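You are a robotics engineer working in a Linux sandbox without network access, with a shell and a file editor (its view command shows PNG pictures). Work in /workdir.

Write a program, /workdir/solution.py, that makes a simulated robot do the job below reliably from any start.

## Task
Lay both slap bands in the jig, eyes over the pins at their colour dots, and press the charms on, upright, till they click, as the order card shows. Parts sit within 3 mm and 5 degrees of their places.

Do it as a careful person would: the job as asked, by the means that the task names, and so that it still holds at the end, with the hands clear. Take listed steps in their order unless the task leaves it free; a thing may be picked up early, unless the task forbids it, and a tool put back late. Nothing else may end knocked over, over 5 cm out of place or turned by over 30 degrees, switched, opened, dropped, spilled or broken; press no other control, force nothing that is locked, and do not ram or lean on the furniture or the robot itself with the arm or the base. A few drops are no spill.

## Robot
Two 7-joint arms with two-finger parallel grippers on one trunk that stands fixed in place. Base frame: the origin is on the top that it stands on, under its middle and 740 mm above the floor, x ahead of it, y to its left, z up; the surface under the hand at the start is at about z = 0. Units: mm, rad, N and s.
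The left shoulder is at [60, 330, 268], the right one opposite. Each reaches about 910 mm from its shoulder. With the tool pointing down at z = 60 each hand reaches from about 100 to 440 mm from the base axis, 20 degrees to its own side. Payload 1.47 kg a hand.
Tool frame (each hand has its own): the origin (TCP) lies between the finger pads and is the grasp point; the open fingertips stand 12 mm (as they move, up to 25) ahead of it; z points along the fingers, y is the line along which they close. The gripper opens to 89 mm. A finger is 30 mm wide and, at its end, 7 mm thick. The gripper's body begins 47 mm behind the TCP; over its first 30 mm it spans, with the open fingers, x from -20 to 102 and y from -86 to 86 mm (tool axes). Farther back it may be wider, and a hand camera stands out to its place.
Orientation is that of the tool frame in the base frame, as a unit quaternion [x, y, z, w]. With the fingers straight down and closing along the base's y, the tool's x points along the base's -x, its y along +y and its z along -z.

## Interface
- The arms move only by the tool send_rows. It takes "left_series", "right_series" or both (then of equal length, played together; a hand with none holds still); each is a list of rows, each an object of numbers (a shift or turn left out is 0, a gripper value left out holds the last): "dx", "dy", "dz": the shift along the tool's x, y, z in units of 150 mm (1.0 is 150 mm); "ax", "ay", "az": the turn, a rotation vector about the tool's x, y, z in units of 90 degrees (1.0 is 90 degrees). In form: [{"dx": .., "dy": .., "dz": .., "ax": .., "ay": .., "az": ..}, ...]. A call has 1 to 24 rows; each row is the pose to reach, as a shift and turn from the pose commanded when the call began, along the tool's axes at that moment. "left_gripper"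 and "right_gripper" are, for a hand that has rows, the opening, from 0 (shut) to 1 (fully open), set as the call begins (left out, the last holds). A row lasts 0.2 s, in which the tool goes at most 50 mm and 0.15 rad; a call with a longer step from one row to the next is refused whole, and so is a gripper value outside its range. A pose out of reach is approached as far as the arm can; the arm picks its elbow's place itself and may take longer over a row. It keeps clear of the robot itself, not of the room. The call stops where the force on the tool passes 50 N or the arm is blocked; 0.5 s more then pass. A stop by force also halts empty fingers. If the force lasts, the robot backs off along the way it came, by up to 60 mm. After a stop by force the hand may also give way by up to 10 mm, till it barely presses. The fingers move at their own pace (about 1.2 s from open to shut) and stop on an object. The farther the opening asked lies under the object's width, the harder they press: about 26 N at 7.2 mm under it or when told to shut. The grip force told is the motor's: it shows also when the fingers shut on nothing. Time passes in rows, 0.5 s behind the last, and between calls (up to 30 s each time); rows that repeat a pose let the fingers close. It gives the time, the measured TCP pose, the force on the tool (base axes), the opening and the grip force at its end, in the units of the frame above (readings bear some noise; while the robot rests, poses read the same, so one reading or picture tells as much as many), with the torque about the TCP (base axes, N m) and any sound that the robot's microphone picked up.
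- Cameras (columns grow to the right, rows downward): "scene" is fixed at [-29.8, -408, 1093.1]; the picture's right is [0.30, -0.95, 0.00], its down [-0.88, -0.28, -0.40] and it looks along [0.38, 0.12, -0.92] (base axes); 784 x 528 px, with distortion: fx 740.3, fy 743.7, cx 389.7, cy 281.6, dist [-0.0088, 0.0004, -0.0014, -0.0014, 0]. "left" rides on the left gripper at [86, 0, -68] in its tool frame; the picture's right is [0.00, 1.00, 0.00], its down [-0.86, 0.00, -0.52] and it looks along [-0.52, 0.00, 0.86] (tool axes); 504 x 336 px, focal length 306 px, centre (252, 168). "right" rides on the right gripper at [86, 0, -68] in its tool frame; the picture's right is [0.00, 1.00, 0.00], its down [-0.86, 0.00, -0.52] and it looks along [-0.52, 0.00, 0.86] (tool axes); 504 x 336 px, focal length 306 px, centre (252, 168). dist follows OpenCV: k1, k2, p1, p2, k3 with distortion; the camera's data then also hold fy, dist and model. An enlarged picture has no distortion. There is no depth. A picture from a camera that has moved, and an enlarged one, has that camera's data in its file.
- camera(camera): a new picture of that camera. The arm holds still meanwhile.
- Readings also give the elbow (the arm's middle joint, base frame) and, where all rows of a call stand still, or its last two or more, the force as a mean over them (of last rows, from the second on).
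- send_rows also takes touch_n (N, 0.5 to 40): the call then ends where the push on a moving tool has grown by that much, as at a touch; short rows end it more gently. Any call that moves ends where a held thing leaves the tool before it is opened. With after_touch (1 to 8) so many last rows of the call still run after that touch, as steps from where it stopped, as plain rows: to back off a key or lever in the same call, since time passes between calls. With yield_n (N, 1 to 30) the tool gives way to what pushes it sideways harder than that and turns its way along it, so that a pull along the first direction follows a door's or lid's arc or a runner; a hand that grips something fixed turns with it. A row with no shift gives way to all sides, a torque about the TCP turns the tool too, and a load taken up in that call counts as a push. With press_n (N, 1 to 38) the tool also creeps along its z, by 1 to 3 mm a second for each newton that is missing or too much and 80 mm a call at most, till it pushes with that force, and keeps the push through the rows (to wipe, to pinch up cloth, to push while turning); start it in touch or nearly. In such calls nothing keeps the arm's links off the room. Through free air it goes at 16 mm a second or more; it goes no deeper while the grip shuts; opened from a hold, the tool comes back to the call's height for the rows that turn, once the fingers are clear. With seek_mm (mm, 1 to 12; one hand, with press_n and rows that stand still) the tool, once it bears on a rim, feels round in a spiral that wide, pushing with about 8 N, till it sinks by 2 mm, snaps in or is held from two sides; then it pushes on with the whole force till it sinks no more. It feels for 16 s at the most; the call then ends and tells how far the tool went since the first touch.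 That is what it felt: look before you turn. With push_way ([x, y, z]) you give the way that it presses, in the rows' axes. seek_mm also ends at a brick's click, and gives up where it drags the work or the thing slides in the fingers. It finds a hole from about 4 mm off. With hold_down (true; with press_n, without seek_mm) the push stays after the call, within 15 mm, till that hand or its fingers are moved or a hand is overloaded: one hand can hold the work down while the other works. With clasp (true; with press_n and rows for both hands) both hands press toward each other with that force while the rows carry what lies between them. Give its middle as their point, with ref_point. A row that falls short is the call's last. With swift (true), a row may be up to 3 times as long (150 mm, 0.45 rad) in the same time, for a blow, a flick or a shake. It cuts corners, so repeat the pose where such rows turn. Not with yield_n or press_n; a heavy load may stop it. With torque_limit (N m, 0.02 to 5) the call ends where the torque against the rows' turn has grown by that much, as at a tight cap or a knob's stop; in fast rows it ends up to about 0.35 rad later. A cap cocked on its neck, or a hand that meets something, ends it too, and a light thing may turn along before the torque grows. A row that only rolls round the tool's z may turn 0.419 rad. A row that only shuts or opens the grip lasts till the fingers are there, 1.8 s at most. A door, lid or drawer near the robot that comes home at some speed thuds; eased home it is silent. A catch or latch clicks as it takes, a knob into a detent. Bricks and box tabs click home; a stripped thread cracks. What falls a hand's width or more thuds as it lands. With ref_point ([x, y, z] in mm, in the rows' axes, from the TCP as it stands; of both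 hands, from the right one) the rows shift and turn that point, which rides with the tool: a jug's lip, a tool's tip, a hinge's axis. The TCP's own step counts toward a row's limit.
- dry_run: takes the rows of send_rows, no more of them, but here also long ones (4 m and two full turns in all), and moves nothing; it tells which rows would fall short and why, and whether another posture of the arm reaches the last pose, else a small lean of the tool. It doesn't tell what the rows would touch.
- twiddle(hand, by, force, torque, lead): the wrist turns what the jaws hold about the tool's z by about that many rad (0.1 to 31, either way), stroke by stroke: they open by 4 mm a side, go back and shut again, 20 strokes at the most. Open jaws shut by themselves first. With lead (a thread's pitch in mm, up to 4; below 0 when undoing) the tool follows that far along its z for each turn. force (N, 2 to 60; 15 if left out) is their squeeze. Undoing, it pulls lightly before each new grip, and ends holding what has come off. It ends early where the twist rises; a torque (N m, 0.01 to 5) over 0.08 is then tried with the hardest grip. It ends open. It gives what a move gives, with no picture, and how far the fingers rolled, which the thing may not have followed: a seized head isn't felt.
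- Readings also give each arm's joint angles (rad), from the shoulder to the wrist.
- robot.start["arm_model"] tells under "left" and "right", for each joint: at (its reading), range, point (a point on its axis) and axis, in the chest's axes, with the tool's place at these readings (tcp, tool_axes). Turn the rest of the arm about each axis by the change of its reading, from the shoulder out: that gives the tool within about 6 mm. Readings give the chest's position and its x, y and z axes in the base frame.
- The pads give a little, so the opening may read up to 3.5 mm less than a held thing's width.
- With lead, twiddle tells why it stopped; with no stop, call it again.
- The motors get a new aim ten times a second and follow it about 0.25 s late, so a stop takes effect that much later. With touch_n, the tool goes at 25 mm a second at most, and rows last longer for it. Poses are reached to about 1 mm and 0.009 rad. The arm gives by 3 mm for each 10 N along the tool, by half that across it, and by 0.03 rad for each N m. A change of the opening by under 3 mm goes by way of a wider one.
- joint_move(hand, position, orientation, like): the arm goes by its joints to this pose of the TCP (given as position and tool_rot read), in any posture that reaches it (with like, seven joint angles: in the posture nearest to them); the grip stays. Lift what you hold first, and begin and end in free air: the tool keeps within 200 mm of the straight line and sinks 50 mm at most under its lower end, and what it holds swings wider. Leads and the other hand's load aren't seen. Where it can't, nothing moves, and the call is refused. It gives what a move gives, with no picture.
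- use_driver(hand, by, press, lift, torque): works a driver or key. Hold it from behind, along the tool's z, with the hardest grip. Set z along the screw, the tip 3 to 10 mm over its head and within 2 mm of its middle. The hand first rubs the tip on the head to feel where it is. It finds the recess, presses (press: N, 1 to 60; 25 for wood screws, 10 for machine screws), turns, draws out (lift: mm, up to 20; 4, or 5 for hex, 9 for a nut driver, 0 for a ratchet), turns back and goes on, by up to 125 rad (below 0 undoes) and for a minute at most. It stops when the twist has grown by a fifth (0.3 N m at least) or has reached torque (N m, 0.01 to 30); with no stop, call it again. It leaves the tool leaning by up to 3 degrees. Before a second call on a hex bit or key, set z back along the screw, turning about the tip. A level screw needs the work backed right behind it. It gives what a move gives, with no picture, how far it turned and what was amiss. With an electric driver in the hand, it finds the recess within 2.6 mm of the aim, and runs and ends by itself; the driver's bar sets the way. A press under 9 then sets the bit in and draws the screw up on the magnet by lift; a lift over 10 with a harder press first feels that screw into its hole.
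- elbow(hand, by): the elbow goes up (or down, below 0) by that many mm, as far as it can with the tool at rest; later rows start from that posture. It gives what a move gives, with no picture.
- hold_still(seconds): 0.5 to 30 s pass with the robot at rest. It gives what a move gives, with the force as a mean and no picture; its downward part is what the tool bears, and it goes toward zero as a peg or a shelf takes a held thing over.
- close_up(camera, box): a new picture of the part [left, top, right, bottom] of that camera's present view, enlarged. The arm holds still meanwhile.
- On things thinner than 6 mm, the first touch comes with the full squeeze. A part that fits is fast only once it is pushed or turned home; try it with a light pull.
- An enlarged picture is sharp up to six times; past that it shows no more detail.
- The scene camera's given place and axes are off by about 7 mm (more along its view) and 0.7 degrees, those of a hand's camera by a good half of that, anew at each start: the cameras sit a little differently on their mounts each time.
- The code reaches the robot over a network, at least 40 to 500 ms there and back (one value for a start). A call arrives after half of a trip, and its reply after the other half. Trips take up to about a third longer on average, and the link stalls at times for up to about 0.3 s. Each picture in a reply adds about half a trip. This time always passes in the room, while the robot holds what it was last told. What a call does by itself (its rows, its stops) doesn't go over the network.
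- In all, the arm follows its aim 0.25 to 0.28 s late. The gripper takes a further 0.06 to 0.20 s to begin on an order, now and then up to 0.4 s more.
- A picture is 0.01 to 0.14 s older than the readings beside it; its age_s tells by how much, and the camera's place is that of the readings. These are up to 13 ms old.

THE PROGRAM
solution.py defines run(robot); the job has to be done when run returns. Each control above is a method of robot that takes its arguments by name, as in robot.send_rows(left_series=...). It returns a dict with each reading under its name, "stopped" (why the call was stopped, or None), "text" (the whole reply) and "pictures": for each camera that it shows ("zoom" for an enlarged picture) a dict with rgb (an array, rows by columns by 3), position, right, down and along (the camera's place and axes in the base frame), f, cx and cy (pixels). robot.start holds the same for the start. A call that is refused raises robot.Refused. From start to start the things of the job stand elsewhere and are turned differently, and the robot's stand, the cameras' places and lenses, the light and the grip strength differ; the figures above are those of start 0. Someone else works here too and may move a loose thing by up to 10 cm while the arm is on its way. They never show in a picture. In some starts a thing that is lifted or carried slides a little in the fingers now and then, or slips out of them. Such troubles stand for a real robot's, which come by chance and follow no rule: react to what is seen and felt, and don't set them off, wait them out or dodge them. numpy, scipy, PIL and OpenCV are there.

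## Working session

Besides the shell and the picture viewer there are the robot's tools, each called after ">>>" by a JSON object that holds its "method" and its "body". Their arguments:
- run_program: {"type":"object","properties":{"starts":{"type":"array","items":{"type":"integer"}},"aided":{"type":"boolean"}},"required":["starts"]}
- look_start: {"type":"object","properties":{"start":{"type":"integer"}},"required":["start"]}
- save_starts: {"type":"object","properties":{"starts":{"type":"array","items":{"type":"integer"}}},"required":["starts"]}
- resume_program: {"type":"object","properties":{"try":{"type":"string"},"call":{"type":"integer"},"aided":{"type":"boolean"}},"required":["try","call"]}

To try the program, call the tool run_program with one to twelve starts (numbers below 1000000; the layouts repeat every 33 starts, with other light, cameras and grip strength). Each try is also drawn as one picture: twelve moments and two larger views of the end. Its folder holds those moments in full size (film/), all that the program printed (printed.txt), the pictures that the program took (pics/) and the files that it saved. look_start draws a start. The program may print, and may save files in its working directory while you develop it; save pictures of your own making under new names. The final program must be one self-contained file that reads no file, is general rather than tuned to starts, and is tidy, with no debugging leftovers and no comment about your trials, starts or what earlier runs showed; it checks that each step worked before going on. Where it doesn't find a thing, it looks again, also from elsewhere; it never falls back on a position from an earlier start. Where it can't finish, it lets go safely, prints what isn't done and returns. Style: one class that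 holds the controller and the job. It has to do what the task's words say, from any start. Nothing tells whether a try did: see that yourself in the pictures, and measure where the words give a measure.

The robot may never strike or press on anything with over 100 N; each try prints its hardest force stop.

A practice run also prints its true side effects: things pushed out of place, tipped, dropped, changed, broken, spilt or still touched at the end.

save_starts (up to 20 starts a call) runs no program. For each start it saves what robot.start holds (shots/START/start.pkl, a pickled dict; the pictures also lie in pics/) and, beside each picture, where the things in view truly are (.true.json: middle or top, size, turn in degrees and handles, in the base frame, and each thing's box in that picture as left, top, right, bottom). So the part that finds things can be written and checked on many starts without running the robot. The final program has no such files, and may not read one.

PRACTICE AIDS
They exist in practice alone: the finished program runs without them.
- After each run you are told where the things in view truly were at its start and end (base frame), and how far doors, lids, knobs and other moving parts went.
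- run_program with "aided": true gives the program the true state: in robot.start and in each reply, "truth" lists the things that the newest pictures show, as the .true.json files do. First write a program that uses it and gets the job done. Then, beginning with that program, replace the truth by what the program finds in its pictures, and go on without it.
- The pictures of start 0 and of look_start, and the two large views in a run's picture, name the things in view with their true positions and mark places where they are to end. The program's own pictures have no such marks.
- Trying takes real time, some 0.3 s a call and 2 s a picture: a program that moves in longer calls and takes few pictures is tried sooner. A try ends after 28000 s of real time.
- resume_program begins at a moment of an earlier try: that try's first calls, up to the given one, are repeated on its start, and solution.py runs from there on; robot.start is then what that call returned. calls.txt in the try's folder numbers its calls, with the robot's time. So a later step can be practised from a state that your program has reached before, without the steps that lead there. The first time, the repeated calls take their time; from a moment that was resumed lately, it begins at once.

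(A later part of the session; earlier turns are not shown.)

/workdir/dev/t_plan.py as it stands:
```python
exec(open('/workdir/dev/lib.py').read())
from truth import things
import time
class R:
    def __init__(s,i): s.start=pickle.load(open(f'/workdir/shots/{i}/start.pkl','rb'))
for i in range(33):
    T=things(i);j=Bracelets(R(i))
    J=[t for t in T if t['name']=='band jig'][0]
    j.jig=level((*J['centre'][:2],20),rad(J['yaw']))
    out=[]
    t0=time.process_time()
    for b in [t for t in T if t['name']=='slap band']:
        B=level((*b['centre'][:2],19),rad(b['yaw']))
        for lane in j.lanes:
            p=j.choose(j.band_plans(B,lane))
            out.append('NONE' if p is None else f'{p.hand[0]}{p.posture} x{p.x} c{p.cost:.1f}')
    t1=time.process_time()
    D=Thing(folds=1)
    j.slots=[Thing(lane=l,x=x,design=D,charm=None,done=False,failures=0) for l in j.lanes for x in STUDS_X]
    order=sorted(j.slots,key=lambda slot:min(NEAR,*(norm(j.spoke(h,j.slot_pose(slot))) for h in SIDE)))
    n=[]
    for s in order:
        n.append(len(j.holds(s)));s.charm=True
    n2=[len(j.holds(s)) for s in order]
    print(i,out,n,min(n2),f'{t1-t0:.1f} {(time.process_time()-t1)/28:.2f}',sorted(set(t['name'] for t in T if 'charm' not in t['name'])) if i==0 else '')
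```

```bash
cd /workdir; cat src/a_head.py src/b_vision.py
```

```text
"""Lays two slap bands in their jig and presses charms onto them as the order card shows.

Everything is found with the two hand cameras. Lengths are in mm, angles in rad, poses are 4 x 4
matrices in the base frame. The x axis of the jig and of a band runs from the eye to the far end;
the y axis of a charm points to the top of its sign. The origin of each lies in its top face.
"""
from contextlib import contextmanager, suppress
from functools import lru_cache
from itertools import islice, product
from types import SimpleNamespace as Thing

import cv2
import numpy as np
from numpy import radians as rad
from numpy.linalg import inv, norm
from scipy import ndimage
from scipy.spatial.transform import Rotation

SIDE = {'left': 1, 'right': -1}
OTHER = {'left': 'right', 'right': 'left'}
PICTURE = np.array([504, 336])
CAMERA_PLACE = (86.5, 0.0, -68.0)

JIG_TOP = 20.0
LANES = (36.0, -36.0)
EYE_X = -104.0
STUDS_X = -76.0 + 28.0 * np.arange(7)
DOTS = np.array([[-128.0, y, 0.0] for y in LANES])
GUIDES = np.array([[108.0, y + side * 16.8, 2.5] for y in LANES for side in (1, -1)])
BAND_THICK, BAND_WIDTH, REST_TOP, RIDGE_X = 3.0, 25.0, 16.0, 70.0
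CHARM_THICK, CHARM_WIDTH, BOARD_TOP = 10.0, 20.0, 7.0
CHARM_LEVELS = CHARM_THICK + np.array([0.0, BOARD_TOP, JIG_TOP, JIG_TOP + BAND_THICK])
LEANING, FALLEN = rad(11), rad(58)


# ---------------------------------------------------------------- geometry

def wrap(angle, period=2 * np.pi):
    return (angle + period / 2) % period - period / 2


def frame(shift=(0, 0, 0), turn=(0, 0, 0)):
    pose = np.eye(4)
    pose[:3, :3] = Rotation.from_rotvec(turn).as_matrix()
    pose[:3, 3] = shift
    return pose


def level(place, yaw):
    return frame(place, (0, 0, yaw))


def tool(place, yaw, pitch=0.0):
    """A tool that points down, with its camera on the side that yaw names."""
    return level(place, yaw) @ frame(turn=(np.pi, 0, 0)) @ frame(turn=(0, pitch, 0))


def heading(pose):
    return np.arctan2(pose[1, 0], pose[0, 0])


def tilt(pose):
    return np.arccos(np.clip(pose[2, 2], -1, 1))


def facing(pose):
    """The way over the table to which a pose leans."""
    return np.arctan2(pose[1, 2], pose[0, 2])


def turn_between(a, b):
    return Rotation.from_matrix(a[:3, :3].T @ b[:3, :3]).as_rotvec()


def carry(pose, points):
    return np.asarray(points, float) @ pose[:3, :3].T + pose[:3, 3]


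def raised(pose, by):
    return frame((0, 0, by)) @ pose


def apart(a, b):
    """The distance over the table between two poses."""
    return norm(a[:2, 3] - b[:2, 3])


def lattice(xs, ys, zs):
    return np.array(list(product(xs, ys, zs)), float)


def ring(x, y, z, radius, angles=np.arange(0, 360, 10)):
    a = rad(angles)
    return np.c_[x + radius * np.cos(a), y + radius * np.sin(a), np.full(len(a), z)]


def tip_reach(opening):
    """How far the fingertips stand ahead of the TCP."""
    return np.sqrt(55.0 ** 2 - ((opening - 18.0) / 2) ** 2) - 29.6


def finger_corners(opening, side):
    """A convex body around one finger, in tool axes."""
    inner, tip = opening / 2, tip_reach(opening)
    return np.vstack([lattice((-15, 15), (side * inner, side * (inner + thick)), [tip - back])
                      for back, thick in ((0, 7), (28, 15), (62, 34))])


# ---------------------------------------------------------------- shapes of the parts

def outline(points, hole=False, convex=True, weight=1.0, crease=False):
    """An outline where the thing's own colour ends or, for a crease, where the colour changes at all."""
    return Thing(points=np.asarray(points, float), sign=-1 if hole else 1, convex=convex, weight=weight, crease=crease)


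def band_corners():
    quarter = np.arange(0, 91, 15)
    corners = ((1, 1, 8.5, 0), (-1, 1, 6.0, 90), (-1, -1, 6.0, 180), (1, -1, 8.5, 270))
    return np.vstack([ring(sx * (115 - r), sy * (BAND_WIDTH / 2 - r), z, r, a + quarter)
                      for sx, sy, r, a in corners for z in (-0.3, 0.3 - BAND_THICK)])


def stud_outline(x):
    return outline(np.vstack([ring(x, 0, 3.6, 2.75), ring(x, 0, 5.0, 1.6)]), hole=True)


JIG = Thing(body=lattice(np.arange(-120, 121, 16), (-66, -8, 8, 66), [0]),
            parts=[outline(lattice((-139.7, 139.7), (-74.7, 74.7), (-0.5, -19.5)), weight=0.4)]
            + [outline(ring(*dot, 6.0), hole=True) for dot in DOTS]
            + [outline(guide + lattice((-3.9, 3.9), (-3.5, 3.5), (-2.5, 2.3)), hole=True) for guide in GUIDES])
BAND = Thing(body=lattice(np.arange(-90, 107, 7), (-7, 7), [0]),
             parts=[outline(band_corners()), outline(ring(EYE_X, 0, -1.5, 3.0), hole=True)]
             + [stud_outline(x) for x in STUDS_X])
LAID_BAND = Thing(body=BAND.body, parts=[BAND.parts[0], stud_outline(EYE_X), *BAND.parts[2:]])
BAND_BACK = Thing(body=BAND.body, parts=BAND.parts[:2])
RIM = Thing(body=ring(0, 0, 0, 8.3),
            parts=[outline(np.vstack([ring(0, 0, z, r, np.arange(0, 360, 5)) for z, r in ((0, 9), (-1, 10), (-9.4, 10))]),
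                           crease=True),
                   outline(ring(0, 0, 0, 9, np.arange(0, 360, 5)), weight=0.5, crease=True)])
BLANK = Thing(body=RIM.body,
              parts=[outline(np.vstack([RIM.parts[0].points, ring(0, 0, -CHARM_THICK, 9.4)]), crease=True)]
              + [outline(ring(0, 0, z, 3.4), crease=True) for z in (0, -CHARM_THICK)])
CHARM_MIDDLE = np.array([0, 0, -CHARM_THICK / 2])
CHARM_BODY, BAND_BODY = RIM.parts[0].points, lattice(np.linspace(-115, 115, 13), (-12.5, 12.5), (0, -BAND_THICK))


# ---------------------------------------------------------------- pictures

def project(view, points):
    """Pixel places and depths of points given in the base frame."""
    seen = carry(inv(view.eye), points)
    depth = np.maximum(seen[..., 2], 1.0)
    return seen[..., :2] / depth[..., None] * view.f + view.centre, depth


def ground(view, pixels, z):
    """Where the rays of these pixels meet the level z."""
    flat = (np.asarray(pixels, float) - view.centre) / view.f
    rays = np.concatenate([flat, np.ones_like(flat[..., :1])], -1) @ view.eye[:3, :3].T
    return view.eye[:3, 3] + rays * (z - view.eye[2, 3]) / np.minimum(rays[..., 2:], -1e-3)


def at_height(view, pose, z):
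    """The pose shifted along its line of sight to this height."""
    return frame(ground(view, project(view, pose[:3, 3])[0], z) - pose[:3, 3]) @ pose


def sample(image, pixels):
    pixels = np.asarray(pixels, np.float32)
    rows = pixels if pixels.ndim == 3 else pixels.reshape(1, -1, 2)
    values = cv2.remap(image, rows, None, cv2.INTER_LINEAR)
    return values.reshape(pixels.shape[:-1] + image.shape[2:])


def visible(view, pixels):
    return sample(view.clear, pixels) > 0.99


def hide(view, points, margin=2.0):
    """Leaves the convex body with these corners out of all later measurements in this view."""
    pixels, depth = project(view, points)
    rim = np.vstack([pixels + np.outer(margin * view.f / depth, way) for way in product((-1, 1), repeat=2)])
    cv2.fillConvexPoly(view.clear, cv2.convexHull(np.clip(rim, -3e4, 3e4).astype(np.int32)), 0.0)


SHADED = np.float32([1, 1, 1, 2.5])


def tint(rgb):
    """Colour coordinates in which shade counts for little (and for more, once multiplied by SHADED)."""
    rgb = np.asarray(rgb, np.float32) + 10
    total = rgb.sum(-1, keepdims=True)
    return np.concatenate([rgb / total, 0.07 * np.log(total)], -1)


def camera_pose(picture):
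    axes = Rotation.from_matrix(np.c_[picture['right'], picture['down'], picture['along']])
    return frame(picture['position'], axes.as_rotvec())


def make_view(picture, told, seat):
    """A picture made ready for measuring; seat is how its camera truly sits against the pose told for it."""
    rgb = np.asarray(picture['rgb'], np.float32)
    return Thing(rgb=rgb, tint=tint(cv2.GaussianBlur(rgb, (0, 0), 0.6)), told=told, eye=told @ seat,
                 f=picture['f'], centre=np.array([picture['cx'], picture['cy']]) - 0.5,
                 clear=np.ones(rgb.shape[:2], np.float32))


def trace(view, pose, part):
    """Points along a part's outline as this view sees it, and its directions there (object frame)."""
    points, rays = part.points, carry(pose, part.points) - view.eye[:3, 3]
    if part.convex:
        shadow = rays[:, :2] / np.maximum(-rays[:, 2:], 1.0) * 100
        points = points[cv2.convexHull(shadow.astype(np.float32), returnPoints=False)[:, 0]]
    steps = np.roll(points, -1, 0) - points
    lengths = norm(steps, axis=1) + 1e-9
    run = np.r_[0, np.cumsum(lengths)]
    count = int(np.clip(run[-1] * view.f / norm(rays.mean(0)) / 2.5, 12, 240))
    at = (np.arange(count) + 0.5) * run[-1] / count
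    index = np.searchsorted(run, at) - 1
    ways = steps[index] / lengths[index, None]
    return points[index] + ways * (at - run[index])[:, None], ways * part.sign


def find_edges(view, pose, model, reach):
    """Looks across the model's outlines, up to reach mm, for the place where its colour ends."""
    pixels, _ = project(view, carry(pose, model.body))
    pixels = pixels[visible(view, pixels)]
    colour = getattr(model, 'colour', None)
    if len(pixels) >= (3 if colour is None else 10):
        colour = np.median(sample(view.tint, pixels), 0)
    if colour is None:
        return None
    traces = [trace(view, pose, part) for part in model.parts]
    points, ways = (np.vstack(column) for column in zip(*traces))
    parts = np.repeat(np.arange(len(traces)), [len(t[0]) for t in traces])
    pixels, depth = project(view, carry(pose, points))
    along = project(view, carry(pose, points + 0.1 * ways))[0] - pixels
    normals = np.c_[-along[:, 1], along[:, 0]] / (norm(along, axis=1, keepdims=True) + 1e-9)
    scale = view.f / depth
    span = np.maximum(reach * scale, 2.5)
    offsets = np.linspace(-1.4, 1.4, 29)
    lines = pixels[:, None] + normals[:, None] * (span[:, None] * offsets)[..., None]
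    keep = visible(view, lines[:, 7:22]).all(1)
    if keep.sum() < 8:
        return None
    colours = sample(view.tint, lines[keep])
    foreign = np.minimum(norm(colours - colour, axis=2), 0.3)
    if hasattr(model, 'contrast'):
        foreign = sample(view.rgb, lines[keep]) @ model.contrast
        foreign *= 0.3 / max(np.median(np.ptp(foreign, axis=1)), 1.0)
    rise = ndimage.gaussian_filter1d(foreign, 1.3, axis=1, order=1)
    change = norm(ndimage.gaussian_filter1d(colours * SHADED, 1.3, axis=1, order=1), axis=2)
    rise = np.where(np.array([part.crease for part in model.parts])[parts[keep], None], change, rise)
    rise *= ndimage.minimum_filter1d(visible(view, lines[keep]), 5, axis=1)
    best = 4 + np.argmax((rise * (1 - 0.3 * offsets ** 2))[:, 4:-4], 1)
    before, peak, after = (rise[np.arange(len(best)), best + k] for k in (-1, 0, 1))
    between = np.clip(0.5 * (before - after) / np.minimum(before - 2 * peak + after, -1e-9), -1, 1)
    found = pixels[keep] + normals[keep] * ((offsets[best] + 0.1 * between) * span[keep])[:, None]
    return Thing(view=view, points=points[keep], normals=normals[keep], found=found, parts=parts[keep],
                 scale=scale[keep], span=span[keep], sharp=peak > 0.004)


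def fit(views, model, guess, spread, reaches=(6, 4, 2.5, 1.5, 1, 0.7), calibrate=False):
    """Fits a part's pose to its outlines in the views.

    spread tells how far the pose may lie from the guess (three shifts and three turns in the part's
    axes, the turns in degrees). With calibrate, the camera's seat on its mount is fitted too.
    The result holds the share of each outline that agrees with the pictures, and the points that do.
    """
    prior = np.r_[spread[:3], rad(spread[3:]), 0.5, [3.0] * 3 * calibrate, [0.01] * 3 * calibrate]
    weights = np.array([part.weight for part in model.parts])
    state = np.zeros(len(prior))

    def unpack(x):
        seat = frame(x[7:10], x[10:]) if calibrate else np.eye(4)
        return guess @ frame(x[:3], x[3:6]), seat

    def misses(x):
        pose, seat = unpack(x)
        result = []
        for e, eye in edges:
            seen = carry(inv(eye @ seat) @ pose, e.points)
            pixels = seen[:, :2] / seen[:, 2:] * e.view.f + e.view.centre
            result.append(((pixels - e.found) * e.normals).sum(1) + x[6])
        return np.concatenate(result)

    for reach in reaches:
        pose, seat = unpack(state)
        edges = [(find_edges(Thing(**{**vars(v), 'eye': v.eye @ seat}), pose, model, reach), v.eye) for v in views]
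        edges = [(e, eye) for e, eye in edges if e]
        if not edges:
            return Thing(pose=guess, seat=np.eye(4), agree=0 * weights, seen=0 * weights, matched=np.empty((0, 3)), score=0.0)
        points, parts, scale, span, sharp = (np.concatenate([getattr(e, name) for e, _ in edges])
                                             for name in ('points', 'parts', 'scale', 'span', 'sharp'))
        trust = sharp * weights[parts] / (0.8 ** 2 + (0.15 * scale) ** 2)
        miss = misses(state)
        slopes = np.stack([misses(state + 1e-3 * step) - miss for step in np.diag(prior)], 1) * 1e3
        change = np.zeros(len(prior))
        for width in (0.8, 0.4, 0.25, 0.2):
            weight = trust / (1 + ((miss + slopes @ change) / (width * span)) ** 2)
            change = -np.linalg.solve(slopes.T * weight @ slopes + np.eye(len(prior)),
                                      slopes.T * weight @ miss + state / prior)
        state = state + change * prior
    good = sharp & (np.abs(misses(state)) < 0.7 + 0.3 * scale)
    seen = np.bincount(parts, minlength=len(weights))
    agree = np.bincount(parts, good, len(weights)) / np.maximum(seen, 1)
    pose, seat = unpack(state)
    return Thing(pose=pose, seat=seat, agree=agree, seen=seen, matched=points[good],
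                 score=float(np.average(agree, weights=np.minimum(seen, 12))))
```

```bash
cd /workdir; (python3 dev/t_plan.py > /tmp/plan.txt 2>&1 &) ; cat src/f_ctrl.py
```

```text
# ---------------------------------------------------------------- the robot and the job

OPEN, CHARM_OPENING, BAND_OPENING = 89.0, 32.0, 36.0
CARRY, HOVER, AIRY, HIGH = 82.0, 100.0, 220.0, 340.0
NEAR, FAR, ROLL = 212.0, 700.0, rad(165)
FLIP = rad(140)
WRIST = lattice((-75, 0, 60, 110), (-55, 0, 55), (-110, -160, -210))
BAND_HOLDS = (0, -20, 20, -44, 44, -70, 70, -94, 84)
PUSHES = (18.0, 26.0, 34.0)
ATTEMPTS = 6


@lru_cache(maxsize=None)
def hand_corners(opening):
    """Points on the outside of the hand and its camera, in tool axes."""
    wide = 42 + opening / 2
    return np.vstack([finger_corners(opening, 1), finger_corners(opening, -1),
                      lattice((-20, 0, 20), np.linspace(-wide, wide, 5), (-47, -77)),
                      lattice((60, 102), (-45, 0, 45), (-47, -77))])


def underfoot(pose, obstacles, margin=1.5):
    """How many of the obstacle points (x, y, top) the fingertips would meet in taking a charm."""
    along, across = np.abs((obstacles[:, :2] - pose[:2, 3]) @ pose[:2, :2]).T
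    return int(((along < 15 + margin) & (across > CHARM_WIDTH / 2 - margin) & (across < CHARM_OPENING / 2 + 7 + margin)
                & (obstacles[:, 2] > pose[2, 3] - tip_reach(CHARM_OPENING) - 1.5)).sum())


def disc_points(place, top, radii=(5, 10)):
    return np.vstack([ring(place[0], place[1], top, radius, np.arange(0, 360, 15)) for radius in radii])


class Bracelets:
    """Drives both arms through the job. A step that fails raises an error and is taken up anew;
    poses that failed are barred till a LookupError tells that no others are left.

    An arm works in one of three postures: 0 is the plain one; in 1 and -1 the wrist is flipped
    outward, one way round or the other, so that the hand reaches close to the arm's own stand.
    """

    def __init__(self, robot):
        self.robot, self.now = robot, robot.start
        self.base = {hand: np.array(robot.start['arm_model'][hand]['point'][0][:2]) for hand in SIDE}
        self.seat = {hand: np.eye(4) for hand in SIDE}
        self.mount, self.sightings = {}, {hand: {} for hand in SIDE}
        for hand in SIDE:
            self.place_camera(hand, robot.start['pictures'][hand])
        self.aim = {hand: self.pose(hand) for hand in SIDE}
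        self.posture, self.barred = dict.fromkeys(SIDE, 0), []
        self.hand, self.held, self.stud = 'left', None, Thing()
        self.jig, self.jig_known = None, False
        self.card = self.table = self.room = None
        self.table_colour, self.calibrated = {}, set()
        self.lanes = [Thing(y=y, colour=None, band=None, laid=False, done=False, failures=0) for y in LANES]
        self.slots, self.designs, self.charms, self.fallen, self.views, self.leads = [], [], [], [], [], []
        self.spots, self.surveys, self.tips, self.reviewed = np.empty((0, 3)), 0, 0, False

    # ------------------------------------------------------------ what an arm can do

    def pose(self, hand=None):
        hand = hand or self.hand
        return frame(self.now[hand + '_position'], Rotation.from_quat(self.now[hand + '_tool_rot']).as_rotvec())

    def opening(self, hand=None):
        return self.now[(hand or self.hand) + '_width']

    def spoke(self, hand, pose):
        """The way from an arm's stand to its wrist."""
        return pose[:2, 3] - 247 * pose[:2, 2] - self.base[hand]

    def bearing(self, hand, pose):
        return np.arctan2(*self.spoke(hand, pose)[::-1])

    def roll(self, hand, pose, posture=0):
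        """The tool's yaw against the arm's direction, outward positive, within the wrist's one full turn."""
        yaw = np.arctan2(pose[0, 1], -pose[1, 1])
        return wrap(SIDE[hand] * (yaw - self.bearing(hand, pose)) - posture * FLIP) + posture * FLIP

    def posture_for(self, hand, *poses):
        nearest = min(poses, key=lambda pose: norm(self.spoke(hand, pose)))
        return 0 if norm(self.spoke(hand, nearest)) > NEAR else 1 if self.roll(hand, nearest) > 0 else -1

    def slack(self, hand, pose, posture):
        """About how many mm this pose lies inside what the arm reaches."""
        radius, roll = norm(self.spoke(hand, pose)), self.roll(hand, pose, posture)
        limits = (norm(self.spoke(OTHER[hand], pose)) - 185,
                  60 * (ROLL - abs(roll - posture * np.interp(radius, (200, 300), (FLIP, rad(170))))))
        if posture:
            return min(*limits, radius - np.clip(109 + 40 * abs(wrap(roll)), 129, 182), 420 - radius, 440 - pose[0, 3])
        return min(*limits, radius - NEAR, FAR - radius)

    def free(self, poses, opening, load=None):
        """Whether the hand and its load keep off the card and the robot's stands in all these poses."""
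        corners = hand_corners(round(opening)) if load is None else np.vstack([hand_corners(round(opening)), load])
        points = np.vstack([carry(pose, corners) for pose in poses])
        stands = [(base, 62) for base in self.base.values()] + [((0, 0), 55)]
        if any(((norm(points[:, :2] - place, axis=1) < radius) & (points[:, 2] < 330)).any() for place, radius in stands):
            return False
        if self.card is None:
            return True
        points = np.vstack([points] + [carry(pose, WRIST) for pose in poses])
        local = carry(inv(self.card), points)
        beside = (local[:, 0] < CARD_FACE[0, 0] - 10) | (local[:, 0] > CARD_FACE[-1, 0] + 10)
        return bool((beside | (local[:, 2] > 10) | (points[:, 2] > carry(self.card, CARD_FACE)[:, 2].max() + 20)).all())

    def within(self, hand, pose, opening, posture=0, load=None):
        """Whether this hand should be able to come down to the pose, and has not failed to."""
        return (self.slack(hand, pose, posture) > 0
                and not any(who == hand and apart(pose, bad) < 10 and abs(wrap(heading(pose) - heading(bad))) < 0.3
                            for who, bad in self.barred)
                and self.free([raised(pose, by) for by in (0, 35, 70)], opening, load))

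    # ------------------------------------------------------------ moving

    def line(self, hand, start, goal, step=45.0, posture=None):
        """Poses from start to goal, a row apart; they bend round the arm's stand and slow down at the end.

        The tool turns the short way or, given a posture, the way that the wrist can.
        """
        turns = [SIDE[hand] * self.roll(hand, pose, posture or 0) + self.bearing(hand, pose) for pose in (start, goal)]
        yaw = wrap(turns[1] - turns[0]) if posture is None else turns[1] - turns[0]
        lean = turn_between(level((0, 0, 0), yaw) @ start, goal)
        places = np.linspace(start[:3, 3], goal[:3, 3], 60)
        spokes = places[:, :2] - self.base[hand]
        radii = norm(spokes, axis=1)
        places[:, :2] += spokes * np.maximum(min(radii[0], radii[-1], 300) / radii - 1, 0)[:, None]
        run = np.r_[0, np.cumsum(norm(np.diff(places, axis=0), axis=1) + 1e-9)]
        count = max(1, np.ceil(run[-1] / step), np.ceil((abs(yaw) + norm(lean)) / 0.145))
        poses = []
        for share in np.r_[np.arange(1, count), count - 0.35, count] / count:
            pose = level((0, 0, 0), yaw * share) @ start @ frame(turn=lean * share)
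            pose[:3, 3] = [np.interp(share * run[-1], run, column) for column in places.T]
            poses.append(pose)
        return poses

    def routes(self, goal, opening):
        """Ways up, across and to the goal that keep the working hand and its load off the room."""
        def moved(pose, x=None, z=0.0):
            return frame((0 if x is None else x - pose[0, 3], 0, max(0.0, z - pose[2, 3]))) @ pose

        start = self.aim[self.hand]
        load = carry(self.held.grasp, self.held.points) if self.held else None
        if apart(start, goal) < 6 and norm(turn_between(start, goal)) < 0.1:
            yield self.line(self.hand, start, goal, 30.0)
        for z in (CARRY, HIGH):
            first, last = moved(start, z=z), moved(goal, z=z)
            for vias in ([], [moved(first, 340)], [moved(last, 340)], [moved(first, 340), moved(last, 340)]):
                stops = [start, first, *vias, last, goal]
                legs = [self.line(self.hand, a, b, posture=self.posture[self.hand]) if np.abs(a - b).max() > 1e-6 else []
                        for a, b in zip(stops, stops[1:])]
                if self.free(sum(legs[1:], [goal]), opening, load):
                    yield sum(legs, []) or [goal]

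    @staticmethod
    def rows(origin, poses):
        rows, last = [], np.zeros(3)
        for pose in poses:
            turn = turn_between(origin, pose)
            lap = 2 * np.pi * turn / max(norm(turn), 1e-9)
            last = min((turn, turn - lap, turn + lap), key=lambda other: norm(other - last))
            step = np.r_[carry(inv(origin), pose[:3, 3]) / 150, last / (np.pi / 2)]
            rows.append(dict(zip(('dx', 'dy', 'dz', 'ax', 'ay', 'az'), map(float, step))))
        return rows

    def reachable(self, poses):
        """Asks the robot whether the working hand could follow these poses from where it is."""
        few = poses[::-1][::len(poses) // 24 + 1][::-1]
        try:
            reply = self.robot.dry_run(**{self.hand + '_series': self.rows(self.aim[self.hand], few)})
        except self.robot.Refused:
            return False
        return 'short' not in reply['text']

    def play(self, paths, opening=None, **options):
        """Sends each hand along its poses and minds what is heard and felt. Returns whether they ran to the end."""
        count = max(map(len, paths.values()))
        paths = {hand: [self.aim[hand]] + poses + poses[-1:] * (count - len(poses)) for hand, poses in paths.items()}
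        for first in range(0, count, 20):
            call = {hand + '_series': self.rows(poses[first], poses[first + 1:first + 21]) for hand, poses in paths.items()}
            if opening is not None:
                call.update({hand + '_gripper': opening / OPEN for hand in paths})
            self.now = self.robot.send_rows(**call, **options)
            heard = self.now['text'].partition('heard')[2].partition('\n')[0]
            if 'snap' in heard or 'pop' in heard:
                self.stud.clicked = heard.rfind('snap') > heard.rfind('pop')
            if self.now['stopped']:
                break
        for hand, poses in paths.items():
            self.follow(hand, poses[-1], unsure=self.now['stopped'] or 'press_n' in options)
        self.mind_load()
        return not self.now['stopped'] and all(norm(self.pose(hand)[:3, 3] - poses[-1][:3, 3]) < 12 for hand, poses in paths.items())

    def mind_load(self):
        if self.held and ('left the tool' in (self.now['stopped'] or '') or self.opening() < self.held.width - 5):
            self.held = None
            self.leads.append(self.pose())
            raise RuntimeError('the thing slipped out of the fingers')

    def follow(self, hand, goal, unsure):
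        """Updates the pose about which the hand's landings scatter; short moves average the scatter out."""
        miss = carry(inv(goal), self.pose(hand)[:3, 3])
        share = 1.0 if unsure or norm(miss) > 3 else min(1.0, 0.4 + norm(goal[:3, 3] - self.aim[hand][:3, 3]) / 200)
        self.aim[hand] = goal @ frame(share * miss, share * turn_between(goal, self.pose(hand)))

    def move(self, goal, step=45.0, **options):
        return self.play({self.hand: self.line(self.hand, self.aim[self.hand], goal, step)}, **options)

    def rise(self, height, step=45.0):
        if self.aim[self.hand][2, 3] < height - 3:
            self.move(raised(self.aim[self.hand], height - self.aim[self.hand][2, 3]), step)

    def grip(self, opening):
        self.play({self.hand: [self.aim[self.hand]]}, opening)

    def settle(self, goal, points, tolerance):
        """Corrects the hand till these points of it (tool axes) stand over their places at the goal."""
        for _ in range(3):
            if norm((carry(self.aim[self.hand], points) - carry(goal, points))[:, :2], axis=1).max() > tolerance:
                self.move(goal)

    def drifted(self):
        """Whether the working arm's elbow and wrist have wandered far from their posture."""
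        joints = self.now[self.hand + '_joint angles']
        return abs(joints[2]) > 1.1 or abs(joints[4] - np.pi * self.posture[self.hand]) > 1.0

    def take_posture(self, posture, goal):
        """Sets the joints anew, in free air on the arm's own side, with the wrist turned as for the goal."""
        hand, side = self.hand, SIDE[self.hand]
        place = np.r_[self.base[hand] + (237, side * 166), AIRY]
        ahead = self.bearing(hand, frame(place))
        roll = np.clip(self.roll(hand, goal, posture), 3.0 * posture - 2.8, 3.0 * posture + 2.8)
        there = tool(place, ahead + side * self.roll(hand, self.pose()))
        if not self.try_routes(there):
            self.rise(AIRY)
        like = [0.6 * posture - side * ahead, -0.3, -0.5 * posture, 2.4, 2.95 * posture, 0.9 - 1.8 * abs(posture), roll - 2.9 * posture]
        turn = Rotation.from_matrix(tool(place, ahead + side * roll)[:3, :3])
        for _ in range(10):
            with suppress(self.robot.Refused):
                self.now = self.robot.joint_move(hand=hand, position=place.tolist(), orientation=turn.as_quat().tolist(),
                                                 like=[float(angle) for angle in like])
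                break
        wrist = self.now[hand + '_joint angles'][4]
        self.aim[hand], self.posture[hand] = self.pose(), int(np.sign(wrist)) * (abs(wrist) > np.pi / 2)
        self.mind_load()
        if self.now['stopped']:
            raise RuntimeError(f"the change of posture ended early: {self.now['stopped']}")

    def try_routes(self, goal, opening=None, onward=None):
        """Goes to the goal by the first route that the arm agrees to, along with a further pose behind it."""
        further = [] if onward is None else self.line(self.hand, goal, onward)
        for poses in islice(self.routes(goal, opening or self.opening()), 3):
            if self.reachable(poses + further):
                if not self.play({self.hand: poses}, opening):
                    self.barred.append((self.hand, goal))
                    raise RuntimeError(f"the move ended early: {self.now['stopped'] or 'out of reach'}")
                return True
        return False

    def go(self, goal, opening=None, onward=None, posture=None):
        """Brings the working hand to the goal, by way of a new posture if need be. Returns whether it could."""
        stale = posture != self.posture[self.hand] or self.drifted() and apart(self.pose(), goal) > 60
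        if (posture is None or not stale) and self.try_routes(goal, opening, onward):
            return True
        posture = self.posture_for(self.hand, goal) if posture is None else posture
        self.take_posture(posture, goal)
        return self.posture[self.hand] == posture and self.try_routes(goal, opening, onward)

    def travel(self, goal, opening=None, onward=None, posture=None):
        if not self.go(goal, opening, onward, posture):
            self.barred.append((self.hand, goal))
            raise RuntimeError('no way to the next pose')

    def park(self, hand):
        goal = tool(np.r_[self.base[hand] + (50, SIDE[hand] * 390), 300], SIDE[hand] * rad(60))
        if apart(self.pose(hand), goal) > 20:
            self.hand = hand
            if not self.go(goal, posture=0):
                raise RuntimeError(f'the {hand} hand could not be parked')

    def use(self, hand):
        """Parks the other hand and makes this the working one."""
        self.park(OTHER[hand])
        self.hand = hand

    @contextmanager
    def other_hand(self):
        """Lets the other hand work for a while, as this one keeps its load."""
        hand, held = self.hand, self.held
        self.hand, self.held = OTHER[hand], None
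        try:
            yield
        finally:
            self.hand, self.held = hand, held

    # ------------------------------------------------------------ looking

    def place_camera(self, hand, picture):
        """The pose told for a picture's camera, less the steady offset that it shows against the tool's readings."""
        told, pose = camera_pose(picture), self.pose(hand)
        self.sightings[hand][pose.tobytes()] = (told[:3, 3] - carry(pose, CAMERA_PLACE), turn_between(pose, told))
        offset, turn = np.median(list(self.sightings[hand].values()), 0)
        self.mount[hand] = frame(CAMERA_PLACE, turn)
        return frame(-offset) @ told

    def look(self, point=None, zoom=1.0, hand=None):
        """A picture of a hand's camera, enlarged about a point, with the fingers left out."""
        hand = hand or self.hand
        box = np.r_[0, 0, PICTURE]
        if point is not None:
            whole = self.robot.start['pictures'][hand]
            seen = carry(inv(self.pose(hand) @ self.mount[hand] @ self.seat[hand]), point)
            half = PICTURE / 2 / zoom
            middle = np.clip(seen[:2] / max(seen[2], 1) * whole['f'] + (whole['cx'], whole['cy']), half, PICTURE - half)
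            box = np.round(np.r_[middle - half, middle + half])
        picture = self.robot.close_up(camera=hand, box=[int(edge) for edge in box])['pictures']['zoom']
        view = make_view(picture, self.place_camera(hand, picture), self.seat[hand])
        view.hand, view.tool = hand, view.told @ inv(self.mount[hand])
        for side in (1, -1):
            hide(view, carry(view.tool, finger_corners(self.opening(hand), side)), 1.0 if hand in self.calibrated else 5.0)
        return view

    def camera_at(self, hand, place, yaw, pitch):
        pose = tool((0, 0, 0), yaw, pitch)
        return frame(place - carry(pose, self.mount[hand][:3, 3])) @ pose

    def aimed(self, hand, point, distance, yaw, pitch=0.0):
        """The tool pose that shows a point at this distance, above the fingers in the picture."""
        way = carry(tool((0, 0, 0), yaw, pitch), (-np.sin(rad(24)), 0, np.cos(rad(24))))
        return self.camera_at(hand, point - distance * way, yaw, pitch)

    def look_down_on(self, point, distance, yaw=0.0, period=rad(30), pitch=rad(15)):
        """Takes a picture of a point from above, if it can with this pitch and this yaw plus any number of periods."""
        stations = []
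        for hand, turn, lean in product(SIDE, rad(np.arange(0, 360, 30)), rad([0, -15, -30])):
            goal = self.aimed(hand, point, distance, yaw + turn, pitch + lean)
            if self.within(hand, goal, OPEN):
                effort = 0.2 * abs(self.roll(hand, goal) - self.roll(hand, self.pose(hand))) + 0.8 * (hand != self.hand)
                stations.append((effort + 2 * abs(wrap(turn, period)) + 2 * abs(lean), hand, goal))
        for _, hand, goal in sorted(stations, key=lambda station: station[0])[:5]:
            self.use(hand)
            if self.go(goal, OPEN, posture=0):
                return self.look()
        raise LookupError('no camera can be brought there')
```

```bash
cd /workdir; cat src/g_find.py; cat src/c_survey.py
```

```text
    # ------------------------------------------------------------ finding

    def survey(self, for_charms=False):
        """Looks over the whole table with both cameras, each time from somewhat other places."""
        x, shift = ((385, 0), (430, 90), (330, 45), (470, 140))[self.surveys % 4]
        self.surveys += 1
        self.views = []
        for hand in sorted(SIDE, key=lambda hand: hand != self.hand):
            self.hand = hand
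            if self.posture[hand] or self.drifted():
                self.take_posture(0, self.pose())
            self.rise(HIGH)
        if for_charms:
            self.charms, self.fallen, self.spots = [], [], np.empty((0, 3))
        for y in (660 + shift / 3, 400 + shift, 140 + shift, 140)[:4 if shift else 3]:
            goals = {hand: self.camera_at(hand, (x, side * y, 440), -side * np.pi / 2, rad(24)) for hand, side in SIDE.items()}
            for _ in range(2):
                if self.play({hand: self.line(hand, self.aim[hand], goal, posture=0) for hand, goal in goals.items()}, OPEN):
                    break
            for hand in SIDE:
                self.views.append(self.look(hand=hand))
                if for_charms:
                    self.scan(self.views[-1])
        if self.table_colour:
            self.map_table()

    def map_table(self):
        """Maps the table's extent and how far each place on it is from anything that lies there."""
        bare = mosaic(self.views, [bare_table(view, self.table_colour[view.hand]) for view in self.views], 0.0) > 0.5
        labels, _ = ndimage.label(ndimage.binary_opening(bare, iterations=3))
        sizes = np.bincount(labels.ravel())
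        sizes[0] = 0
        ours = np.isin(labels, [label for label in np.nonzero(sizes > 1000)[0]
                                if norm(MAP[labels == label] - self.jig[:2, 3], axis=1).min() < 250])
        if ours.any():
            self.table = cv2.fillConvexPoly(np.zeros(ours.shape, np.uint8), cv2.convexHull(cv2.findNonZero(ours.astype(np.uint8))), 1)
            self.room = ndimage.distance_transform_edt(ours) * MAP_STEP

    def note_jig(self, pose):
        self.jig, self.jig_known = level((*pose[:2, 3], JIG_TOP), heading(pose)), True

    def find_jig(self):
        for lane in self.lanes:
            lane.done = False
        for _ in range(3):
            self.survey()
            found = locate_jig(self.views)
            if found and found.score > 0.45:
                guess = level((*found.pose[:2, 3], JIG_TOP), heading(found.pose))
                view = self.look_down_on(guess[:3, 3], 400)
                found = fit([view], JIG, guess, (9, 9, 5, .4, .4, 3), (10, 7, 4, 3, 2))
                if found.score > 0.45 and found.seen[1:3].all():
                    if not self.slots:
                        for lane, dot in zip(self.lanes, DOTS):
                            lane.colour = colour_at([view], carry(found.pose, ring(*dot, 2.0)))
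                    self.note_jig(found.pose)
                    return
        raise RuntimeError('the jig was not found')

    def calibrate(self, hand):
        """Finds how this hand's camera truly sits, from views of the jig all round."""
        self.use(hand)
        views, ahead = [], self.bearing(hand, self.jig)
        rounds = ((-125, 0), (-60, 22), (0, 0), (60, -10), (125, 20)), ((95, 0), (30, 15), (-30, -10), (-95, 15))
        for stations in rounds:
            for roll, pitch in stations:
                goal = self.aimed(hand, self.jig[:3, 3], 310, ahead + rad(roll), rad(pitch))
                if self.within(hand, goal, OPEN) and self.go(goal, OPEN, posture=0):
                    views.append(self.look())
            if len(views) >= 4:
                break
        found = fit(views, JIG, self.jig, (10, 10, .7, .05, .05, 3), (10, 8, 6, 4, 3, 2, 1.5, 1), calibrate=True)
        if len(views) < 2 or found.score < 0.5:
            self.jig_known = False
            raise RuntimeError('the jig was not where it had been seen')
        self.seat[hand] = found.seat
        self.note_jig(found.pose)
        self.table_colour[hand] = colour_at(views, carry(self.jig, ring(0, 0, -JIG_TOP, 1) * (190, 130, 1)))
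        self.calibrated.add(hand)
        for view in self.views:
            view.eye = view.told @ self.seat[view.hand]

    def read_card(self):
        """Finds the card and takes from it the sign for each stud."""
        middle = card_guess(self.views, [lane.colour for lane in self.lanes])
        for aside, back in ((0, 350), (70, 380), (-70, 380), (0, 420), (140, 330), (-140, 330)):
            place = np.r_[middle + (-back, aside), 380]
            for hand in sorted(SIDE, key=lambda h: abs(norm(place[:2] - self.base[h]) - 350)):
                goal = self.camera_at(hand, place, np.pi - np.arctan2(aside, back), -rad(31))
                self.use(hand)
                if abs(self.roll(hand, goal)) < rad(172) and self.go(goal, OPEN, posture=0):
                    if self.read_discs():
                        return
                    break
        raise RuntimeError('the order card could not be read')

    def read_discs(self):
        view = self.look()
        found = locate_card(view, [lane.colour for lane in self.lanes])
        if found is None:
            return False
        self.card, rows = found
        designs, slots = [], []
        for lane, row in zip(self.lanes, rows):
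            for x, place in zip(STUDS_X, row):
                disc = self.card @ frame(place)
                design = read_design(self.look(disc[:3, 3], 5.0), disc)
                if design is None:
                    return False
                known = [d for d in designs if mismatch(d, design) < 0.15 and same_colours(d.contrast, design.contrast)]
                designs += [] if known else [design]
                slots.append(Thing(lane=lane, x=x, design=(known or [design])[0], charm=None, clicked=False, done=False, failures=0))
        self.designs, self.slots = designs, slots
        return True

    def find_band(self, lane):
        """Looks for a lane's band: where something was lost, where the last survey showed it, then anew."""
        for attempt in range(3):
            if attempt:
                self.survey()
            for view in self.views:
                hide(view, carry(self.card, CARD_FACE), 8)
            guesses, self.leads = self.leads + band_guesses(self.views, lane.colour)[:2], []
            for guess in guesses:
                for distance in (320, 360):
                    view = self.look_down_on(np.r_[guess[:2, 3], JIG_TOP], distance, heading(guess) + np.pi / 2, np.pi)
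                    hide(view, carry(self.card, CARD_FACE), 8)
                    band = locate_band(view, lane.colour)
                    if band is not None:
                        return band
                    guess = next(iter(band_guesses([view], lane.colour)), None)
                    if guess is None:
                        break
        raise RuntimeError('a band was not found')

    def fit_band(self, views, lane, guess, spread, reaches=(5, 3, 2, 1, 0.7), model=BAND):
        """Fits a lane's band, leaving out the charms that are on it."""
        views = [Thing(**{**vars(view), 'clear': view.clear.copy()}) for view in views]
        for view, slot in product(views, self.slots):
            if slot.charm and slot.lane is lane:
                hide(view, carry(guess @ frame((slot.x, 0, CHARM_THICK)), CHARM_BODY), 1.0)
        return fit(views, Thing(**vars(model), colour=lane.colour), guess, spread, reaches)

    def follow_jig(self, view):
        """Updates the jig's pose, for it slides under small pushes."""
        for reaches in ((3, 2, 1, 0.7), (12, 8, 5, 3, 2, 1, 0.7)):
            found = fit([view], JIG, self.jig, (reaches[0], reaches[0], .3, .1, .1, reaches[0] / 3), reaches)
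            if found.score > 0.55 or (found.agree[1:] > 0.55).sum() >= 3:
                self.note_jig(found.pose)
                return
        if (found.seen[1:] > 5).sum() >= 3:
            self.jig_known = False
            raise RuntimeError('the jig is no longer where it was seen')

    def over_jig(self, place, margin=0.0):
        return bool((np.abs(carry(inv(self.jig), place)[:2]) < np.add((140, 75), margin)).all())

    def laid_band(self, view, lane):
        """Fits a band that is thought to lie flat in its lane."""
        return self.fit_band([view], lane, self.lane_pose(lane), (2, 2, .2, .1, .1, 1), (4, 2.5, 1.5, 1, 0.7), LAID_BAND)

    def search(self, place):
        """Looks for charms round a place where one was lost."""
        self.scan(self.look_down_on(np.r_[place[:2], CHARM_THICK], 340), place)

    def scan(self, view, near=None):
        """Enlarges each spot of this view that may be a charm and notes the charms of the order."""
        hide(view, carry(self.card, CARD_FACE), 8)
        places, strengths = spots(view, CHARM_WIDTH, CHARM_THICK)
        wanted = (on_map(self.table, places) > 0.5) & (strengths > (0.05 if self.surveys < 3 else 0.035))
        for base in self.base.values():
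            wanted &= norm(places[:, :2] - base, axis=1) > 80
        if near is not None:
            wanted &= norm(places[:, :2] - near[:2], axis=1) < 170
        self.spots = np.vstack([self.spots, places[wanted & (strengths > 0.075)]])
        taken = [self.slot_pose(slot)[:3, 3] for slot in self.slots if slot.charm]

        def known(place):
            pixel, distance = project(view, place)
            others = taken + [carry(charm.pose, CHARM_MIDDLE) for charm in self.charms + self.fallen]
            return any(norm(pixel - project(view, other)[0]) < 16 * view.f / distance for other in others)

        for index in np.nonzero(wanted)[0]:
            if not wanted[index] or known(places[index]):
                continue
            distance = project(view, places[index])[1]
            zoom = self.look(places[index], min(6.0, distance / 60), view.hand)
            shown = wanted & [visible(zoom, project(zoom, ring(*place, 16))[0]).all() for place in places]
            wanted &= ~shown
            for charm in recognise(zoom, self.designs, distance):
                charm.pose = at_height(zoom, charm.pose, size_up(zoom, charm).pose[2, 3].clip(10, 33))
                if all(norm(charm.pose[:2, 3] - place[:2]) > 12 for place in taken + [c.pose[:3, 3] for c in self.charms]):
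                    charm.clutter = self.clutter(zoom, charm.pose)
                    self.charms.append(charm)
            for place in places[shown]:
                height = CHARM_THICK + JIG_TOP * self.over_jig(place)
                pose = None if known(place) else find_fallen([zoom], ground(zoom, project(zoom, place)[0], height))
                if pose is not None:
                    middle = carry(pose, CHARM_MIDDLE)
                    self.fallen.append(Thing(pose=frame(ground(zoom, project(zoom, middle)[0], height) - middle) @ pose))

    def clutter(self, view, pose):
        """Points round a charm where the view shows something else than the bare table."""
        points = lattice(*[np.arange(-36, 37, 2.0)] * 2, [0]) + (*pose[:2, 3], BOARD_TOP / 2)
        others = Thing(**{**vars(view), 'clear': view.clear.copy()})
        hide(others, carry(pose, CHARM_BODY), 2.5)
        pixels, _ = project(view, points)
        covered = ndimage.binary_opening(~bare_table(view, self.table_colour[view.hand]) & (others.clear > 0.5), iterations=2)
        return points[sample(covered.astype(np.float32), pixels) > 0.5] + (0, 0, BOARD_TOP / 2)

    def measure_charm(self, design, point):
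        """The charm of this design near a point under the hand, or None."""
        view = self.look(point, 3.0)
        taken = [project(view, self.slot_pose(slot)[:3, 3])[0] for slot in self.slots if slot.charm]
        pixel, distance = project(view, point)
        found = [charm for charm in recognise(view, self.designs, distance) if charm.design is design
                 and all(norm(charm.pixel - other) > 8 * view.f / distance for other in taken)]
        if not found:
            return None
        charm = size_up(view, min(found, key=lambda c: norm(c.pixel - pixel)))
        charm.pose = at_height(view, charm.pose, charm.pose[2, 3] - min(0.0, carry(charm.pose, CHARM_BODY)[:, 2].min()))
        if tilt(charm.pose) < LEANING and charm.pose[2, 3] < CHARM_LEVELS[1]:
            board = (norm(self.clutter(view, charm.pose)[:, :2] - charm.pose[:2, 3], axis=1) < 20).sum()
            height = charm.pose[2, 3] + np.interp(board, (0, 80), (-2.5, 2.5))
            charm.pose = at_height(view, charm.pose, np.clip(height, *CHARM_LEVELS[:2]))
        charm.pose = laid_flat(view, charm.pose, CHARM_LEVELS)
        charm.clutter = self.clutter(view, charm.pose)
        return charm

    def lane_pose(self, lane):
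        return self.jig @ frame((0, lane.y, BAND_THICK))

    def slot_pose(self, slot):
        return self.lane_pose(slot.lane) @ frame((slot.x, 0, CHARM_THICK))


# ---------------------------------------------------------------- finding things on the table

MAP_STEP = 2.0
MAP = np.stack(np.meshgrid(np.arange(-40, 800, MAP_STEP), np.arange(-900, 900, MAP_STEP), indexing='ij'), -1)


def on_map(image, places):
    """Reads a map of the table at these places."""
    cells = (np.asarray(places, float)[..., :2] - MAP[0, 0]) / MAP_STEP
    return sample(image.astype(np.float32), cells[..., ::-1])


def mosaic(views, images, z):
    """Lays one-channel images of the views onto the level z; each spot comes from its most central view."""
    points = np.dstack([MAP, np.full(MAP.shape[:2], z)])
    result, best = np.zeros((2,) + MAP.shape[:2], np.float32)
    for view, image in zip(views, images):
        pixels, _ = project(view, points)
        inside = sample(ndimage.distance_transform_edt(np.pad(view.clear, 1))[1:-1, 1:-1].astype(np.float32), pixels)
        better = inside > np.maximum(best, 1)
        result[better], best[better] = sample(image.astype(np.float32), pixels)[better], inside[better]
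    return result


def has_hue(view, colour):
    way, chroma = colour[:3] - 1 / 3, view.tint[..., :3] - 1 / 3
    along = chroma @ way / (way @ way)
    across = norm(chroma - along[..., None] * way, axis=2)
    return (along > 0.55) & (across < 0.4 * along * norm(way)) & (view.clear > 0.5)


def bare_table(view, colour):
    """Where the view shows the table, whose colour is about this one."""
    chroma = cv2.GaussianBlur(view.tint, (0, 0), 1.0)[..., :3]
    alike = (norm(chroma - colour[:3], axis=2) < 0.05) & (view.clear > 0.5)
    return norm(chroma - np.median(chroma[alike], 0), axis=2) < 0.04 if alike.mean() > 0.02 else alike


def colour_at(views, points):
    looks = [(view, project(view, points)[0]) for view in views]
    colours = np.vstack([sample(view.tint, pixels)[visible(view, pixels)] for view, pixels in looks])
    return np.median(colours, 0) if len(colours) else None


def spots(view, width, z):
    """Places and strengths of things about this wide that differ from all round them, clearest first."""
    size = width * view.f / (view.eye[2, 3] - z)
    colours = np.dstack([view.tint[..., 1:] * SHADED[1:], view.tint[..., 0], view.clear])
    weakest, ways = np.ones_like(view.clear), np.zeros_like(view.clear)
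    for way in ring(0, 0, 0, size * 1.1, np.arange(0, 360, 15))[:, :2]:
        beside = cv2.warpAffine(colours, np.c_[np.eye(2), way], tuple(PICTURE))
        known = (beside[..., 4] * view.clear > 0.99).astype(np.float32)
        differs = np.minimum(norm((beside - colours)[..., :4], axis=2), 0.2) * known
        share, total = (cv2.GaussianBlur(image, (0, 0), size / 4) for image in (known, differs))
        weakest = np.where(share > 0.8, np.minimum(weakest, total / (share + 1e-6)), weakest)
        ways += share > 0.8
    strength = weakest * (ways > 13)
    rows, columns = np.nonzero((strength > 0.03) & (strength == ndimage.maximum_filter(strength, int(size * 1.3) | 1)))
    order = np.argsort(-strength[rows, columns])
    return ground(view, np.c_[columns, rows][order], z), strength[rows, columns][order]


def locate_jig(views):
    """The jig's rough pose, from the pattern of its two dots and four guides."""
    found = np.vstack([spots(view, 11.0, JIG_TOP)[0] for view in views])[:, :2]
    marks = np.vstack([DOTS, GUIDES])[:, :2]
    gaps = norm(found[:, None] - found, axis=2)
    guesses = []
    for a, b in product(marks[:2], marks[2:]):
        for i, j in zip(*np.nonzero(np.abs(gaps - norm(b - a)) < 9)):
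            yaw = np.arctan2(*(found[j] - found[i])[::-1]) - np.arctan2(*(b - a)[::-1])
            turn = np.array([[np.cos(yaw), np.sin(yaw)], [-np.sin(yaw), np.cos(yaw)]])
            centre = (found[i] + found[j] - (a + b) @ turn) / 2
            misses = norm((marks @ turn + centre)[:, None] - found, axis=2).min(1)
            between = (np.abs((found - centre) @ turn.T) < (125, 12)).all(1).sum()
            guesses.append((np.minimum(misses, 12).sum() + 4 * between, *centre, yaw))
    poses = []
    for _, x, y, yaw in sorted(guesses):
        if len(poses) < 8 and all(norm(p[:2, 3] - (x, y)) > 8 or abs(wrap(heading(p) - yaw)) > 0.1 for p in poses):
            poses.append(level((x, y, JIG_TOP), yaw))
    fits = [fit([view], JIG, pose, (9, 9, 5, .3, .3, 3), (10, 7, 4, 3)) for pose in poses for view in views]
    return max(fits, key=lambda result: result.agree[1:] @ (result.seen[1:] > 5) + result.agree[0], default=None)


def band_guesses(views, colour):
    """Rough poses of the long, narrow things of this colour, the longest first."""
    top = REST_TOP + BAND_THICK
    mask = ndimage.binary_fill_holes(mosaic(views, [has_hue(view, colour) for view in views], top) > 0.5)
    labels, _ = ndimage.label(mask)
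    guesses = []
    for label in 1 + np.nonzero(np.bincount(labels.ravel())[1:] * MAP_STEP ** 2 > 1500)[0]:
        places = MAP[labels == label]
        way = np.linalg.eigh(np.cov(places.T))[1][:, 1]
        along = (places - places.mean(0)) @ way
        width = np.sqrt(12) * np.std(places @ (way[1], -way[0]))
        if 90 < np.ptp(along) < 270 and 15 < width < 40:
            middle = places.mean(0) + way * (along.max() + along.min()) / 2
            guesses.append((np.ptp(along), level((*middle, top), np.arctan2(way[1], way[0]))))
    return [pose for _, pose in sorted(guesses, key=lambda guess: -guess[0])]


def end_marks(band):
    """How many points of a band's fit lie on either of its ends; without them it could be off by a stud."""
    return [(band.matched[:, 0] * side > 111).sum() for side in (1, -1)]


def locate_band(view, colour):
    """The pose of the band of this colour, where the view shows both its ends and its studs or its bare back, or None."""
    guesses = [at_height(view, guess, z) @ level((0, 0, 0), turn)
               for guess, z, turn in product(band_guesses([view], colour)[:2], (BAND_THICK, JIG_TOP), (0, np.pi))]
    for model, roll, play in ((BAND, 0.0, 2), (BAND_BACK, np.pi, 15)):
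        fits = [fit([view], model, guess @ frame(turn=(roll, 0, 0)), (6, 6, 8, play, 4, 3), (6, 4, 2.5, 1.5, 1)) for guess in guesses]
        fits = [found for found in fits if min(end_marks(found)) >= 5 and found.agree[0] > 0.7 and found.score > 0.55]
        if fits:
            return max(fits, key=lambda result: result.score).pose
    return None


def laid_flat(view, pose, levels):
    """The pose put onto the nearest of these levels, if it about lies there."""
    z = min(levels, key=lambda height: abs(height - pose[2, 3]))
    if abs(z - pose[2, 3]) > 3.5 or abs(pose[2, 0]) > rad(2) or tilt(pose) > LEANING:
        return pose
    return level(at_height(view, pose, z)[:3, 3], heading(pose))
```

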